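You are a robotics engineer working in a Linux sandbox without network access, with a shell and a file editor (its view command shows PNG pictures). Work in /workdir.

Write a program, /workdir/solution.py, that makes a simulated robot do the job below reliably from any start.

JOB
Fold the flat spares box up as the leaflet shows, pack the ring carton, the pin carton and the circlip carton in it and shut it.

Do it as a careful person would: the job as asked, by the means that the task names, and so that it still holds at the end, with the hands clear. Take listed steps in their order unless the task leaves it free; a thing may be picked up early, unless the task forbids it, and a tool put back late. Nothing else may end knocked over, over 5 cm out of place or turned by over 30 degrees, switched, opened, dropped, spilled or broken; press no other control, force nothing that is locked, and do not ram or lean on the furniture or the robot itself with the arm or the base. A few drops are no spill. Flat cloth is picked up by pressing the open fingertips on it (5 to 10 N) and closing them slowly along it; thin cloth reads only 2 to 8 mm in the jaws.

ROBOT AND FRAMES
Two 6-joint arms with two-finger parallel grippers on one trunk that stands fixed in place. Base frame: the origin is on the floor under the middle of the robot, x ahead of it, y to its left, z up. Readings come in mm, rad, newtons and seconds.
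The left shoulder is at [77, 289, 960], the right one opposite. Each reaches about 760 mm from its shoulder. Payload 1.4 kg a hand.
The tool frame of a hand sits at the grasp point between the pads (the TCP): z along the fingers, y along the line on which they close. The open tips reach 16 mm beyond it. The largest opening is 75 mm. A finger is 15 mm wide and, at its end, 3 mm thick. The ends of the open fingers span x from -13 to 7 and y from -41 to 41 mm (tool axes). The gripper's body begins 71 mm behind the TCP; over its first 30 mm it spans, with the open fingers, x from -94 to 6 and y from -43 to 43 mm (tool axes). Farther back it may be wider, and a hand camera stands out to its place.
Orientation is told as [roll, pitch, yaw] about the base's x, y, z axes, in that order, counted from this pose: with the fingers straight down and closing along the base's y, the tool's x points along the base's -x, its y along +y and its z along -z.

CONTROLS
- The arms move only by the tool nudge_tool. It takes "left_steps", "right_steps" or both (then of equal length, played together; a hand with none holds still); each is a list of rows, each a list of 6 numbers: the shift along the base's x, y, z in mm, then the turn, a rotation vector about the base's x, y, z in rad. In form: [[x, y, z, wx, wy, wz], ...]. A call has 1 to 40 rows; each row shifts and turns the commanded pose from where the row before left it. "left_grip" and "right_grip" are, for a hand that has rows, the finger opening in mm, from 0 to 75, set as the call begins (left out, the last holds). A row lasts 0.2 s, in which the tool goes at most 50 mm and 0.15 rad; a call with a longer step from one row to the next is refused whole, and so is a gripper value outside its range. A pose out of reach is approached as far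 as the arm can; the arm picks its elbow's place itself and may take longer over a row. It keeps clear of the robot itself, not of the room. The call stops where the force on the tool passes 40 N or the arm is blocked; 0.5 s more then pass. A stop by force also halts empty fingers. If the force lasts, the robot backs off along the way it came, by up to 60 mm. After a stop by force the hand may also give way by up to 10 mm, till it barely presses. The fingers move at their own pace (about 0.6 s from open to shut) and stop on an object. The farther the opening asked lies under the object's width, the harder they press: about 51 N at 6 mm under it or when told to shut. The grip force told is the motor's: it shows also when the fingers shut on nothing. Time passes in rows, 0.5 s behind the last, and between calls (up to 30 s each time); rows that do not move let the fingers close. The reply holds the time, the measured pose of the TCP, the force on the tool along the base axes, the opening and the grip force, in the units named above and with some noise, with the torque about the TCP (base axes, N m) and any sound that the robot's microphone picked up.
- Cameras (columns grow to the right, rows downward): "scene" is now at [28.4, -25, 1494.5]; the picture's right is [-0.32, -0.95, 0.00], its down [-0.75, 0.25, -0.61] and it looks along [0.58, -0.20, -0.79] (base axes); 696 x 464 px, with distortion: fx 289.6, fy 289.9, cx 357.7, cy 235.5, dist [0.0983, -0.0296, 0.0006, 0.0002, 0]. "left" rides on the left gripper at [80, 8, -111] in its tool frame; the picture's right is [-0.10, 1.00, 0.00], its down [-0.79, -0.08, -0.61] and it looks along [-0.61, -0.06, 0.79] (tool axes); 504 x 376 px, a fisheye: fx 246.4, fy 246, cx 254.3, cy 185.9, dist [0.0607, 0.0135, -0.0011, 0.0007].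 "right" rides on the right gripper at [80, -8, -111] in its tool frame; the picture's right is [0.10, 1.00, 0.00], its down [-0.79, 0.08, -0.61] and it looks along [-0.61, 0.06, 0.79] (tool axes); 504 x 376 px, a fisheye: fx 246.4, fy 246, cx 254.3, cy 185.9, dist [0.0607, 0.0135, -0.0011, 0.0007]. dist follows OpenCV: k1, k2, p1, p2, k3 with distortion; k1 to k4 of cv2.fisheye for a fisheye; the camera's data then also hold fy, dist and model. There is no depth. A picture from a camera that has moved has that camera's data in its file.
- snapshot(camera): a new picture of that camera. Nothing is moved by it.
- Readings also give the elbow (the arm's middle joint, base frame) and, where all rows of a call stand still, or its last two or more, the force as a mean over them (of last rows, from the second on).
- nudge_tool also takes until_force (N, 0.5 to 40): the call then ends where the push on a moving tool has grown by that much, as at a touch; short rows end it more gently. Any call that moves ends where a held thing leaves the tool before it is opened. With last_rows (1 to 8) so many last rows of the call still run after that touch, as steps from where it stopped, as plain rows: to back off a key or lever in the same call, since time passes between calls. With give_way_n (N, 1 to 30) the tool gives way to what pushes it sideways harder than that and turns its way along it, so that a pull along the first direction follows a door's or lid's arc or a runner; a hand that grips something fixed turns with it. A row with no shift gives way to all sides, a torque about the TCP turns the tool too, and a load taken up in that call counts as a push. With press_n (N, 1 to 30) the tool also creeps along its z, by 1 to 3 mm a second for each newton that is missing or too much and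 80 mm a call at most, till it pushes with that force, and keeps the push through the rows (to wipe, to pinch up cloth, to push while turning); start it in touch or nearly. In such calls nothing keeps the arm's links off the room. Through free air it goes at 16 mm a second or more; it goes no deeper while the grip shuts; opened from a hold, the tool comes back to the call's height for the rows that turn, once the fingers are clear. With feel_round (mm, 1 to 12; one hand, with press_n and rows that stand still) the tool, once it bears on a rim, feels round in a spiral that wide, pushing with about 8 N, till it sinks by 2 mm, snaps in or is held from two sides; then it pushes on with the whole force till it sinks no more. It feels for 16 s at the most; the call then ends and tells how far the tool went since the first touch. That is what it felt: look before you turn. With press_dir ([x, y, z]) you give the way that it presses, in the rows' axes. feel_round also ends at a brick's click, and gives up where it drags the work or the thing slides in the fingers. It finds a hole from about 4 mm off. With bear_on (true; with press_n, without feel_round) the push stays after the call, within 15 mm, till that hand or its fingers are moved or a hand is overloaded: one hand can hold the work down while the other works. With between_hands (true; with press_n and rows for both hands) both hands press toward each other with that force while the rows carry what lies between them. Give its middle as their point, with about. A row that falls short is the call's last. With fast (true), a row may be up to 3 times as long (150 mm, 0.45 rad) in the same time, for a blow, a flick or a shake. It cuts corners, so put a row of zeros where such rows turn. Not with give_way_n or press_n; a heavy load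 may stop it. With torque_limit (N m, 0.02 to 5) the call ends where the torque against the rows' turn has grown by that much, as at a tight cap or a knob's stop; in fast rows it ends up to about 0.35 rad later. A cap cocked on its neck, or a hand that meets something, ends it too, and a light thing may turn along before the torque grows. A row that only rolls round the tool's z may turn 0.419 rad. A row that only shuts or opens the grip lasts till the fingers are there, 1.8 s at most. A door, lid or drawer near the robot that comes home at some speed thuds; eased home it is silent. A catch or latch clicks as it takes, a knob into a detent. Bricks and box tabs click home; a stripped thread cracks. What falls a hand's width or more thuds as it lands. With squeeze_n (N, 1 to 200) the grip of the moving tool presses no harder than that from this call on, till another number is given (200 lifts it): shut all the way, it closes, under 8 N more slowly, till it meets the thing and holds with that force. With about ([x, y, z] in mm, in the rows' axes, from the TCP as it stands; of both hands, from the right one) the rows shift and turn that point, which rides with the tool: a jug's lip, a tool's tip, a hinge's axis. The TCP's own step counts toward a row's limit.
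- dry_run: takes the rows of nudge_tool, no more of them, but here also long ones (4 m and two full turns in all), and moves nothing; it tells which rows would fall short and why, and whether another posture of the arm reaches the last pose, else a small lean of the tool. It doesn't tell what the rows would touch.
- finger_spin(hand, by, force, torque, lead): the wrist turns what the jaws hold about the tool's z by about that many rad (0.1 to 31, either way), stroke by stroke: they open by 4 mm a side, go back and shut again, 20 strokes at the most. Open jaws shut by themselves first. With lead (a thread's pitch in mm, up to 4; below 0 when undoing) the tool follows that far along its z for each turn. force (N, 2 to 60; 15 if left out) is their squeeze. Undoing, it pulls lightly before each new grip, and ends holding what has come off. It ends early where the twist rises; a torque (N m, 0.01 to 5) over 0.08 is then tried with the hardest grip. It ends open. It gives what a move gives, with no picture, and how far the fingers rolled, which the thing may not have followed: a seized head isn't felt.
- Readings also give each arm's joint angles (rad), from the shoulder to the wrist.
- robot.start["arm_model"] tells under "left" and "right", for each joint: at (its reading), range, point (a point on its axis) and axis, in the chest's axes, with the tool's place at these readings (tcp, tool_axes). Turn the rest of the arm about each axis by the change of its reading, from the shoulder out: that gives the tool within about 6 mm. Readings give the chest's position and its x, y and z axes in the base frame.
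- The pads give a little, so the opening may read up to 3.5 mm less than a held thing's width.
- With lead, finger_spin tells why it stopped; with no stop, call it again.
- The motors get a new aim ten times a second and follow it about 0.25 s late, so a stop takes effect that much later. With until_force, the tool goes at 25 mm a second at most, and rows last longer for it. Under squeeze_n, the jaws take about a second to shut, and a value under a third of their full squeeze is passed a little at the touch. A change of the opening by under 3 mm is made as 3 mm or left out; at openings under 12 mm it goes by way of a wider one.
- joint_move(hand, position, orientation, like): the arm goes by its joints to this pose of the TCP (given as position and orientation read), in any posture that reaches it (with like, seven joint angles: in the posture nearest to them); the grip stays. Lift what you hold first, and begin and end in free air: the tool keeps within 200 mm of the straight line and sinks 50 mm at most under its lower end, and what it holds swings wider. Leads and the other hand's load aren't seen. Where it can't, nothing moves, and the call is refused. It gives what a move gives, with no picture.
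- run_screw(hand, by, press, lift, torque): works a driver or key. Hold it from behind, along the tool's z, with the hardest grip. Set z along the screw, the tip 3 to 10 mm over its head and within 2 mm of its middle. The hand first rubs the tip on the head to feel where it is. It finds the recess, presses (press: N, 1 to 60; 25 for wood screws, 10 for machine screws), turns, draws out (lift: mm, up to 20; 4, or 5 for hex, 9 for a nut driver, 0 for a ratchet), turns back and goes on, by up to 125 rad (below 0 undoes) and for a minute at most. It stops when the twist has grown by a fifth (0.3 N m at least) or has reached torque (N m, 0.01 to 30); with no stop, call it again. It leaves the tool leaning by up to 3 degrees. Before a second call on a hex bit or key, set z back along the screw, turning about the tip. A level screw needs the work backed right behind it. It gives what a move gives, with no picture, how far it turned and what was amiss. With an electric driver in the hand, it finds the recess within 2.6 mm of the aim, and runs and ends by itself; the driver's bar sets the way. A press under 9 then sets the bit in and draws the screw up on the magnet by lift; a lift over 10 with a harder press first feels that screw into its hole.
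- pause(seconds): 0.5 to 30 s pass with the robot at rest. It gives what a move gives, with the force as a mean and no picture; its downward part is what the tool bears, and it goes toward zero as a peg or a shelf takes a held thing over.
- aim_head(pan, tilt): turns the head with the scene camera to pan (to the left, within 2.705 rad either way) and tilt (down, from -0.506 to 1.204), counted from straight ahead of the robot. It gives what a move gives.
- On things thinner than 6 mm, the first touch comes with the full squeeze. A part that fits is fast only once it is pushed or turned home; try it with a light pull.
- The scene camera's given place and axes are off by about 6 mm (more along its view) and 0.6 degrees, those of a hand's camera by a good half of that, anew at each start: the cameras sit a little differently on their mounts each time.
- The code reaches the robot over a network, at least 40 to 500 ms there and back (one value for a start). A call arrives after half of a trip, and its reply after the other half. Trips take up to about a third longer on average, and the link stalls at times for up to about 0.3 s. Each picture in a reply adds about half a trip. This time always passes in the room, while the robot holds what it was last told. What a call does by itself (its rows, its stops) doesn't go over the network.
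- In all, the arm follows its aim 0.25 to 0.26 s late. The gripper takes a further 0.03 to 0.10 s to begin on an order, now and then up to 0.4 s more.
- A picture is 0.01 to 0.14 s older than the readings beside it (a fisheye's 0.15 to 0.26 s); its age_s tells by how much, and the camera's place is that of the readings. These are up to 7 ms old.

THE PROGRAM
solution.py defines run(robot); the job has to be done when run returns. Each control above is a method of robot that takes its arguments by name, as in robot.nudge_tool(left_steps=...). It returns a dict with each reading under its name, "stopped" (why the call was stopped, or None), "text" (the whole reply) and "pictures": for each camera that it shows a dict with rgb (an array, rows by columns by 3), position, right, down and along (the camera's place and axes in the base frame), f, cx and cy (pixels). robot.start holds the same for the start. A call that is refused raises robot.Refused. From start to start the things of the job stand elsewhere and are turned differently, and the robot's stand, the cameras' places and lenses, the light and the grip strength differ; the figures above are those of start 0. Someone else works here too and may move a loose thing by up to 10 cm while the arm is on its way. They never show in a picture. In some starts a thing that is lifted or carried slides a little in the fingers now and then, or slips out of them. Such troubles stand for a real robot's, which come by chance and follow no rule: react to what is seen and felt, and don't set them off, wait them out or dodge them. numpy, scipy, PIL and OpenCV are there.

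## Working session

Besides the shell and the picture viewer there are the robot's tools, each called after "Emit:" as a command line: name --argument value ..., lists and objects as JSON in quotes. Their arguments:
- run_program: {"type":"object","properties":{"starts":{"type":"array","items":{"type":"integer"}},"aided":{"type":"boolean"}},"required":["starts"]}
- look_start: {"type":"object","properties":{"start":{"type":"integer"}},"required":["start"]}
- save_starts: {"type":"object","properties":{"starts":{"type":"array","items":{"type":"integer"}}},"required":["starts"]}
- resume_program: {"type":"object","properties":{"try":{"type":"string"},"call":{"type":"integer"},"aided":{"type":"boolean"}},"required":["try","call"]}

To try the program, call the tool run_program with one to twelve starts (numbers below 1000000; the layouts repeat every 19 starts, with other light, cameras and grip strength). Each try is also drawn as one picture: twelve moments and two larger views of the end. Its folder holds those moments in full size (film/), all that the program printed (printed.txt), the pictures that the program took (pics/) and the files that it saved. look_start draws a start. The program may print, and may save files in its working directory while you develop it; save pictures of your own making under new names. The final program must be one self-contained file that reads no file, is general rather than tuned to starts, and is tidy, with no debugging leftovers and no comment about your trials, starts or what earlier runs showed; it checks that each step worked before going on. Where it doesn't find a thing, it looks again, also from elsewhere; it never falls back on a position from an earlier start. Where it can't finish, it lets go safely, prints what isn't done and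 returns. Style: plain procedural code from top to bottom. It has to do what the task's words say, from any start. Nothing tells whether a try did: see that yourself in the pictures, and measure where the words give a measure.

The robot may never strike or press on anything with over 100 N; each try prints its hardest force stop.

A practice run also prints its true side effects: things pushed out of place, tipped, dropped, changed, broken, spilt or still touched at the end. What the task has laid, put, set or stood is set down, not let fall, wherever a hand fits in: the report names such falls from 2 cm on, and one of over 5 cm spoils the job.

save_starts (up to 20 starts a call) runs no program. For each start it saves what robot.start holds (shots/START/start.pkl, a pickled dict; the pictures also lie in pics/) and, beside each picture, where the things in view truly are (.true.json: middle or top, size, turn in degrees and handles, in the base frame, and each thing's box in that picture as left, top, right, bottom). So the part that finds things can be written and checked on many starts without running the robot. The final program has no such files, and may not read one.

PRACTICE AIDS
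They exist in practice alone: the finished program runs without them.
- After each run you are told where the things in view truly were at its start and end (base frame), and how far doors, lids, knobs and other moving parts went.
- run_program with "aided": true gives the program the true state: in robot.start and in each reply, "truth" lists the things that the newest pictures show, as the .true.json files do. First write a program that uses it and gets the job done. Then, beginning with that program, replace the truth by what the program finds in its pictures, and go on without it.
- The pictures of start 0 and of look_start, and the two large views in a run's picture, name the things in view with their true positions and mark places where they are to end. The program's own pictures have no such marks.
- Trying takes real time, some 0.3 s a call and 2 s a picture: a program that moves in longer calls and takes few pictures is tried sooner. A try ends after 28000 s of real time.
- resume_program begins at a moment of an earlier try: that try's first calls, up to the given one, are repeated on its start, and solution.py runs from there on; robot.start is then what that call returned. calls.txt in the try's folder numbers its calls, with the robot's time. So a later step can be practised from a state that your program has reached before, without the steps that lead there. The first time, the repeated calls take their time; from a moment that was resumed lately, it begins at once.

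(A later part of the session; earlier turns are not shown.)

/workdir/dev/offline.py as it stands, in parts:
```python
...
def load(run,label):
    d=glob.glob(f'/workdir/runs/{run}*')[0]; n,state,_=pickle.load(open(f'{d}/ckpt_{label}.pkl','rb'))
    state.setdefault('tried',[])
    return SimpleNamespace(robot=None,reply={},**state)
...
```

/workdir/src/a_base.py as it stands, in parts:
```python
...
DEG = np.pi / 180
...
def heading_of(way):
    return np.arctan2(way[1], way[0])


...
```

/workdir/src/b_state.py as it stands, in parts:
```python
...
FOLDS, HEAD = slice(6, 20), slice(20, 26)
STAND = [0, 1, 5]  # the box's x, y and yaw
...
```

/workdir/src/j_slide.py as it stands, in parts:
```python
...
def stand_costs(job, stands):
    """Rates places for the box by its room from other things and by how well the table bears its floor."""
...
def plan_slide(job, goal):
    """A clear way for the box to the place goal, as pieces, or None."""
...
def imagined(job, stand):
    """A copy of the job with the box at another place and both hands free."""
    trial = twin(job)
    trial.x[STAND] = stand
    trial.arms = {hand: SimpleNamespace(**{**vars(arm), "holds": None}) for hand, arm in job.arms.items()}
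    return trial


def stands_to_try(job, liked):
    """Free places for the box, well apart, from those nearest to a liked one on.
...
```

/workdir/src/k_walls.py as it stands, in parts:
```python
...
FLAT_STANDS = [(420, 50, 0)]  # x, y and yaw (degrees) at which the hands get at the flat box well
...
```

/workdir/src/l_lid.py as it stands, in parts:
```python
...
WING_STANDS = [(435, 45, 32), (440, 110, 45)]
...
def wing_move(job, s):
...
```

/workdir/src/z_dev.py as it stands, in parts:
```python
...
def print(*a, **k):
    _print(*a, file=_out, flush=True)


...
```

```bash
cd /workdir && cat > dev/stuck.py <<'E'
exec(open('/workdir/dev/offline.py').read())
job=load(sys.argv[1],sys.argv[2]); what=sys.argv[3]
move={'shut':lambda:SimpleNamespace(planner=plan_shut,liked=FLAT_STANDS+WING_STANDS,fair=3.5),'wing':lambda:wing_move(job,-1)}[what]()
print('leaflet',job.leaflet[0],heading_of(job.leaflet[1][:,0])/DEG,'stand',job.x[STAND]/[1,1,DEG],stand_costs(job,job.x[STAND][None]),'folds',job.x[FOLDS]/DEG,{k:v[0] for k,v in job.cartons.items()})
for k,stand in enumerate(stands_to_try(job,move.liked)[:int(sys.argv[4])]):
    t=time.time(); total=move.planner(imagined(job,stand),move).total
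    s=''
    if total<6:
        way=plan_slide(job,stand); s='no way' if not way else ' '.join(p.hand[0] for p in way)
    print(k,stand/[1,1,DEG],'%.1f %.1f'%(stand_costs(job,stand[None])[0],total),s)
E
python3 dev/stuck.py 090_start48 shut_box shut 16; python3 dev/stuck.py 090_start48 474 wing 14; python3 dev/stuck.py 090_start56 shut_box shut 24; sed -n '/^def block_gaps/,/^def find_/p;/^def thing_gaps/,/^$/p;/^def on_table/,/^$/p' src/d_things.py | head -50
```

```text
leaflet [524.1 178.1 743.7] 0.855589677273209 stand [423.7  64.   83.7] [0.5] folds [ 87.2  88.8  90.2  87.5  87.3  91.5  89.5  76.8 102.5  26.6  14.1  58.   85.9  86.6] {'ring': array([410.6,  15.4, 751.7]), 'pin': array([434.2, 124.1, 752.6]), 'circlip': array([417.2,  81. , 751.6])}
0 [410.  45.   0.] 0.6 0.7 no way
1 [395.   90.    7.5] 0.2 0.7 no way
2 [395.    0.    7.5] 0.0 0.6 no way
3 [380.   45.   -7.5] 0.0 0.8 no way
4 [380.  45.  15.] 0.0 0.7 no way
5 [380.  45.  30.] 0.1 14.0 
6 [395.  105.   -7.5] 0.2 1.3 no way
7 [395.  -15.   -7.5] 0.2 0.7 no way
8 [365.  90.   0.] 0.0 0.9 no way
9 [395.  -30.   22.5] 0.1 1.1 no way
10 [380. 105.  30.] 0.2 14.0 
11 [365.   0.   0.] 0.0 0.6 no way
12 [365. 105.  15.] 0.0 0.8 no way
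13 [395.  150.    7.5] 0.2 1.1 no way
14 [350.   45.    7.5] 0.0 0.7 no way
15 [395.  -60.    7.5] 0.0 0.6 no way
leaflet [524.1 178.1 743.7] 0.855589677273209 stand [355.6 149.6  15.4] [2.4] folds [ 86.8  89.9  90.5  87.3  90.   89.7  89.1  78.8 101.3  38.3  17.5  -0.3   0.    0. ] {'ring': array([ 321. , -183. ,  752.7]), 'circlip': array([ 417. , -123. ,  752.7]), 'pin': array([198. , -92. , 752.4])}
0 [380.   60.   22.5] 0.3 14.0 
1 [395.  15.  15.] 0.5 14.0 
2 [395.   75.    7.5] 0.2 14.0 
3 [380. 120.  15.] 0.0 14.0 
4 [395.  15.   0.] 0.0 14.0 
5 [365.   45.    7.5] 0.0 14.0 
6 [380.  180.   22.5] 0.3 14.0 
7 [410. 105.  75.] 0.5 14.0 
8 [395. 135.   0.] 0.0 14.0 
9 [365. -15.  15.] 0.3 14.0 
10 [395.  150.   67.5] 0.9 14.0 
11 [425. -75.  30.] 0.8 11.3 
12 [395.   60.   67.5] 0.9 14.0 
13 [365. 105.   0.] 0.0 14.0 
leaflet [465.8 364.1 745.7] 45.07559412290057 stand [426.2  57.6  28.7] [0.] folds [ 88.2  90.5  93.2  87.1  89.8  91.8  90.6  77.6 101.3  15.1  11.4  52.9  85.6  84.3] {'ring': array([385. ,  38.7, 751. ]), 'pin': array([482.5,  93.1, 752.1]), 'circlip': array([441.3,  70.5, 751. ])}
0 [440.  45.  30.] 0.0 14.0 
1 [440. 105.  45.] 0.0 14.0 
2 [425.  45.   0.] 0.0 14.0 
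3 [410.  75.  30.] 0.0 14.0 
4 [440.  45.  45.] 0.0 14.0 
5 [410.  15.  30.] 0.0 14.0 
6 [395.   45.    7.5] 0.0 1.3 l
7 [440. 105.  30.] 0.0 14.0 
8 [425.  45.  15.] 0.0 1.0 l
9 [425.  150.   37.5] 0.0 14.0 
10 [470.  105.   37.5] 0.0 14.0 
11 [395.   60.   -7.5] 0.0 14.0 
12 [455.    0.   37.5] 0.0 14.0 
13 [440.   90.    7.5] 0.0 14.0 
14 [455.  150.   52.5] 0.0 14.0 
15 [410. 105.   0.] 0.0 14.0 
16 [470.   90.   52.5] 0.0 14.0 
17 [455.    0.   22.5] 0.0 0.8 r
18 [425.  45. -15.] 0.0 14.0 
19 [440.    0.    7.5] 0.0 0.8 r
20 [470.   60.   22.5] 0.0 1.0 r
21 [455.   45.   -7.5] 0.0 14.0 
22 [410. 105.  15.] 0.0 14.0 
23 [425.  -30.   37.5] 0.0 14.0 
def on_table(job, points):
    origin, step, top = job.table
    return sample(top, (points[..., 1::-1] - origin[::-1]) / step, 0.0) > 0.5

def block_gaps(pose, half, points):
    return np.linalg.norm(np.maximum(np.abs(local(pose, points)) - half, 0), axis=-1)


def leaflet_gaps(job, points):
    """Distances from the leaning leaflet, and from the wall that may stand behind it."""
    x, y, z = np.moveaxis(local(job.leaflet, points), -1, 0)
    beyond = np.maximum([z * np.sin(LEAFLET_LEAN) - x * np.cos(LEAFLET_LEAN), np.abs(y) - LEAFLET_HALF, z - LEAFLET_HEIGHT], 0)
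    return np.minimum(np.linalg.norm(beyond, axis=0), 225 - x)


def thing_gaps(job, points):
def thing_gaps(job, points):
    """Distances from the leaflet and the cartons that are not packed."""
    """Distances from the leaflet and the cartons that are not packed."""
    gaps = leaflet_gaps(job, points) - 4
    gaps = leaflet_gaps(job, points) - 4
    for name, pose in job.cartons.items():
    for name, pose in job.cartons.items():
        if name not in job.packed:
        if name not in job.packed:
            gaps = np.minimum(gaps, block_gaps(pose, CARTON_SIZE[name] / 2, points))
            gaps = np.minimum(gaps, block_gaps(pose, CARTON_SIZE[name] / 2, points))
    return gaps
    return gaps
```

```bash
cd /workdir && ls src dev && wc -l src/*.py && cat src/n_shut.py
```

```text
dev:
a1.py
all.py
blocked.py
bodyfit.py
bodyfit2.py
calls.py
carton_track.py
common.py
detect.py
detect2.py
dry.py
ed.py
errfit.py
exp1.py
exp2.py
exp3.py
fing.py
flatfit.py
front.py
front4.py
geo.py
kin.py
lagfit.py
leads.py
lib.py
lidlib.py
lifts.py
maps.py
mont.py
offline.py
pic.py
plans.py
pry.py
pry1.py
pry2.py
rate.py
rect.py
refine.py
roll.py
rollstat.py
scan.py
sides.py
sil.py
slip.py
src_old
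src_old2
stiff.py
stuck.py
tables.py
top.py
trace.py
x1.py
x2.py
x3.py
x4.py
x5.py
x6.py
x7.py
x8.py
x9.py
y1.py
y2.py
y3.py
y4.py
y5.py
y6.py
y7.py
y8.py
y9.py
z1.py
z2.py

src:
a_base.py
b_state.py
c_vision.py
d_things.py
e_motion.py
f_clear.py
g_survey.py
h_hold.py
i_fold.py
i_pry.py
j_slide.py
k_walls.py
l_lid.py
m_pack.py
n_shut.py
z_dev.py
   303 src/a_base.py
   225 src/b_state.py
   271 src/c_vision.py
   163 src/d_things.py
   200 src/e_motion.py
   215 src/f_clear.py
   137 src/g_survey.py
   174 src/h_hold.py
   270 src/i_fold.py
    75 src/i_pry.py
   185 src/j_slide.py
   263 src/k_walls.py
   185 src/l_lid.py
   193 src/m_pack.py
   194 src/n_shut.py
    91 src/z_dev.py
  3144 total
# ---------------------------------------------------------------- shutting the lid

TUCK_LID = 64 * DEG  # the lid's angle at which the flap is pushed over the front wall


def lid_track(job, u, bases, count, every=1):
    """Tool poses (candidate, stage) in which the open hand's front finger brings the lid up and over till it is ajar."""
    back, lid = fold(job, "back") / DEG, fold(job, "lid") / DEG
    # Rows: back wall, lid and the hand's pitch in degrees, the finger's depth past the lid's edge, and its push.
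    rows = np.array([(back, lid, -45, 22, 0.8), (88, max(24, lid), -36, 55, 1.5), (90, max(52, lid + 3), -34, 64, 1.5)])
    table = between(rows, np.interp(np.linspace(*rows[[0, 2], :2].sum(1), count), rows[:, :2].sum(1), range(3)))
    stages = [folded(job, dict(back=row[0] * DEG, lid=row[1] * DEG)) for row in table]
    box = box_pose(job.x)[1]
    turns = table[:, 2:3] * DEG * box[:, 0]
    rots = turn(turns) @ bases[:, None]
    points = claw_points(WIDE, [-np.sign(bases[0, :, 1] @ box[:, 1])])[::every]
    lids = [poses[INDEX["lid"]] for poses in stages]
    positions = [touch_positions(rots[:, k], points, place(lid, [u, 252.6, 0]), lid[1][:, 1], lid[1][:, 2], table[k, 3])[0]
                 for k, lid in enumerate(lids)]
    normals = np.array([lid[1][:, 2] for lid in lids])
    return SimpleNamespace(stages=stages, points=np.stack(positions, 1), rots=rots, turns=turns, normals=normals,
                           forces=table[:, 4:] * normals, steering=0.08)


def lid_stop(job, position, rot, angle):
    """The tool's position, in line with position, at which its rear finger stands just behind the back wall
    and its front finger holds the lid down to angle."""
    box = box_pose(job.x)
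    claws = turned(box[1].T @ rot, claw_points(WIDE))
    front = claws[:, 1] < np.median(claws[:, 1])
    v = WALL_V + 5 - claws[~front, 1].min()
    out = np.array([0, np.cos(angle), np.sin(angle)])
    height = (HALF_CARD - ((claws[front] + [0, v - WALL_V, -WALL_H]) @ out).min()) / out[2]
    return place(box, [local(box, position)[0], v, height])


def tuck_track(job, u):
    """The track on which a fingertip pushes the flap upright."""
    back, lid, flap = (fold(job, name) for name in ("back", "lid", "flap"))
    stages = [folded(job, dict(flap=angle)) for angle in np.linspace(flap, 1.5 * np.pi - back - lid, 12)]
    inward = box_pose(job.x)[1][:, 1]
    points = np.array([place(poses[INDEX["flap"]], [u, 292, -HALF_CARD]) for poses in stages]) - 8 * EZ
    return SimpleNamespace(points=np.vstack([points, points[-1] + 6 * inward]), normals=np.tile(inward, (13, 1)),
                           forces=np.outer([*np.linspace(1, 3.5, 12), 4], inward), steering=0.08)


def tuck_choices(job, hand):
    inward = box_pose(job.x)[1][:, 1]
    rots = tool_choices(heading_of(inward), [15], np.arange(-36, 37, 12), [90, 270])
    tips = TIP + 2.5 * np.sign(rots[:, :, 1] @ inward)[:, None] * EY
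    us = np.repeat([-20, 0, 20], len(rots))
    rots, tips = np.tile(rots, (3, 1, 1)), np.tile(tips, (3, 1))
    points = in_box(job, us[:, None, None] * EX + [[0, -100, 76], [0, -56, 62]])
    stages = [folded(job, dict(back=np.pi / 2, lid=TUCK_LID, flap=flap * DEG)) for flap in (57, 115)]
    rated = path_costs(job, hand, points - np.einsum("nij,nj->ni", rots, tips)[:, None], np.repeat(rots[:, None], 2, 1),
                       0, stages, 4 * inward, ("flap", "lid", *FRONT_PANELS), FINGER_SIDE != 0)
    rated.rots, rated.tips, rated.us = rots[rated.keep], tips[rated.keep], us[rated.keep]
    rated.costs += 1 + rated.rots[:, 2, 2] + 0.005 * np.abs(rated.us)
    return rated


def plan_shut(job, move):
    tucks, options = {hand: tuck_choices(job, hand) for hand in HANDS}, []
    touched = ["lid", "flap", "back", "back ear-", "back ear+"]
    for u, twist in grid_points([-30, 0, 30], [90, 270], [0])[:, :2]:
        bases = tool_choices(box_heading(job, -EY), [0], np.arange(-30, 31, 10), [twist])
        track = lid_track(job, u, bases, 7, 3)
        start = track.points[:, :1] - 35 * track.rots[:, :1, :, 2] - 8 * track.normals[0]
        stops = [[lid_stop(job, position, rot, angle) for angle in (TUCK_LID, np.pi / 2)]
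                 for position, rot in zip(track.points[:, -1], track.rots[:, -1])]
        positions, rots = np.concatenate([start, track.points, stops], 1), track.rots[:, [0, *range(7), 6, 6]]
        forces = np.vstack([np.zeros(3), track.forces, -2 * EZ, -6 * EZ])
        for hand in HANDS:
            rated = path_costs(job, hand, positions, rots, WIDE, track.stages[:1] + track.stages, forces, touched,
                               FINGER_SIDE != 0)
            rated.costs += 3 * (1 + bases[rated.keep, 2, 2]) + 0.003 * abs(u)
            tuck = tucks[OTHER[hand]]
            for i in best_few(rated, 6) if len(tuck.keep) else ():
                costs = (tuck.costs + crowding(arms_gap(tuck.balls, rated.balls[i, -2:]).min(1), 16, 40)
                         + crowding(arms_gap(tuck.aimed, rated.aimed[i, -2:]).min(1), 14, 30))
                k = costs.argmin()
                pusher = SimpleNamespace(hand=OTHER[hand], rot=tuck.rots[k], tip=tuck.tips[k], at=tuck.us[k])
                options.append(SimpleNamespace(hand=hand, cost=rated.costs[i] + costs[k], balls=rated.balls[i, :-2],
                                               aimed=rated.aimed[i, :-2], rot=bases[rated.keep[i]], tip=np.zeros(3), at=u,
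                                               points=track.points[0], forces=track.forces, pusher=pusher))
    return pair_up(job, options, "rim", track.stages)


def bring_lid_over(job, plan):
    hand = plan.hand
    track = lid_track(job, plan.at, plan.rot[None], 20)
    rot = track.rots[0, 0]
    travel(job, hand, (track.points[0, 0] - 35 * rot[:, 2] - 8 * track.normals[0], rot), WIDE)
    glance(job, hand)
    track = lid_track(job, plan.at, plan.rot[None], 20)
    track.points = track.points[0]
    slide(job, hand, (track.points[0] - 6 * track.normals[0], track.rots[0, 0]), 8)
    expect(job, "back", 70 * DEG, 15 * DEG)
    expect(job, "lid", 40 * DEG, 15 * DEG)
    if push_along(job, plan, track, 30, 1, 25)[0] < 17:
        raise Failed("the lid did not come over")
    plan.rot = track.rots[0, -1]
    expect(job, "back", 88 * DEG, 2 * DEG)
    expect(job, "lid", 52 * DEG, 5 * DEG)


def lower_lid(job, plan, angle, force):
    here = tool_pose(job, plan.hand)[0]
    goal = lid_stop(job, here, plan.rot, angle)
    if here[2] > goal[2] + 1:
        down = np.tile(-EZ, (4, 1))
        points = np.linspace([*goal[:2], here[2]], goal, 4)
        push_along(job, plan, SimpleNamespace(points=points, normals=down, forces=force * down, steering=0.05), 12, 4, 15)
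    expect(job, "lid", angle, 4 * DEG)


def draw_back(job, hand, offsets):
    """Takes a hand off the box through offsets in the box frame."""
    position, rot = tool_pose(job, hand)
    job.arms[hand].holds = None
    through(job, hand, position + np.array(offsets) @ box_pose(job.x)[1].T, rot, np.zeros(3), free=True)


def tuck_flap(job, plan):
    """While one hand holds the lid ajar, the other pushes the flap upright and keeps it so till it is in the box."""
    pusher, holder = plan.pusher, job.arms[plan.hand]
    draw_back(job, pusher.hand, [(0, 0, 0), (0, -2, 3), (0, -14, 8), (0, -28, 16), (0, -40, 24)])
    travel(job, pusher.hand, at_tip(in_box(job, [pusher.at, -100, 76]), pusher.rot, pusher.tip))
    lower_lid(job, plan, TUCK_LID, 1.6)
    glance(job, pusher.hand)
    track = tuck_track(job, pusher.at)
    slide(job, pusher.hand, at_tip(track.points[0] - 5 * track.normals[0], pusher.rot, pusher.tip), 8, tip=pusher.tip)
    holder.holds, holder.hold_aim = np.zeros(3), holder.aim.copy()
    pusher.force = push_along(job, pusher, track, 9, 1.5, 12)[1]
    holder.holds = None
    reach = box_tip(job, pusher)[1]
    if reach < -60:
        raise Failed("the flap did not go over the front wall")
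    for angle, back in ((70, 2.5), (75, 4.25), (80, 5.5)):
        lean_on(job, pusher, [pusher.at, reach - back, 56], [0, 3.5, 0], 2)
        lower_lid(job, plan, angle * DEG, 4)
    draw_back(job, pusher.hand, [(0, -1, 0), (0, -5, 3), (0, -14, 10), (0, -25, 25)])


def shut_lid(job, move, plan):
    take_hold(job, plan)
    bring_lid_over(job, plan)
    tuck_flap(job, plan)
    lower_lid(job, plan, 92 * DEG, 5)
    wait(job, 3)
    draw_back(job, plan.hand, [(0, min(up, 10), up) for up in (1, 3, 5, 8, 11, 14, 18, 22, 35, 50)])
    for name, angle in (("back", 88), ("lid", 93), ("flap", 86)):
        expect(job, name, angle * DEG, 20 * DEG)
    loosen(job, 6)
    glance(job, plan.pusher.hand)


def shut_box(job):
    move = SimpleNamespace(planner=plan_shut, player=shut_lid, liked=FLAT_STANDS + WING_STANDS, fair=3.5, panel="flap")
    for attempt in range(4):
        try_move(job, move, attempt)
        if fold(job, "back") + fold(job, "lid") > 172 * DEG:
            return
    raise Failed("the lid does not stay shut")


# ---------------------------------------------------------------- the job

STEPS = [("finding the flat box", survey),
         ("standing the side walls up", raise_sides),
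         ("folding the ears in", fold_ears),
         ("raising the front wall", raise_front),
         ("rolling the inner wall over till its tabs click", lock_front),
         ("squaring the back ears", square_back_ears),
         ("raising the back wall", raise_back),
         ("folding the lid's wings and flap", fold_wings),
         ("packing the cartons", pack_cartons),
         ("shutting the lid", shut_box)]


def run(robot):
    job = new_job(robot)
    for k, (_, step) in enumerate(STEPS):
        try:
            step(job)
        except (Failed, robot.Refused) as trouble:
            print(f"Stopped, as {trouble}. Not done: {'; '.join(what for what, _ in STEPS[k:])}.")
            break
    else:
        print("The box is folded, packed and shut.")
    try:
        let_go(job)
    except (Failed, robot.Refused) as trouble:
        print(f"The hands are not both clear, as {trouble}.")
```

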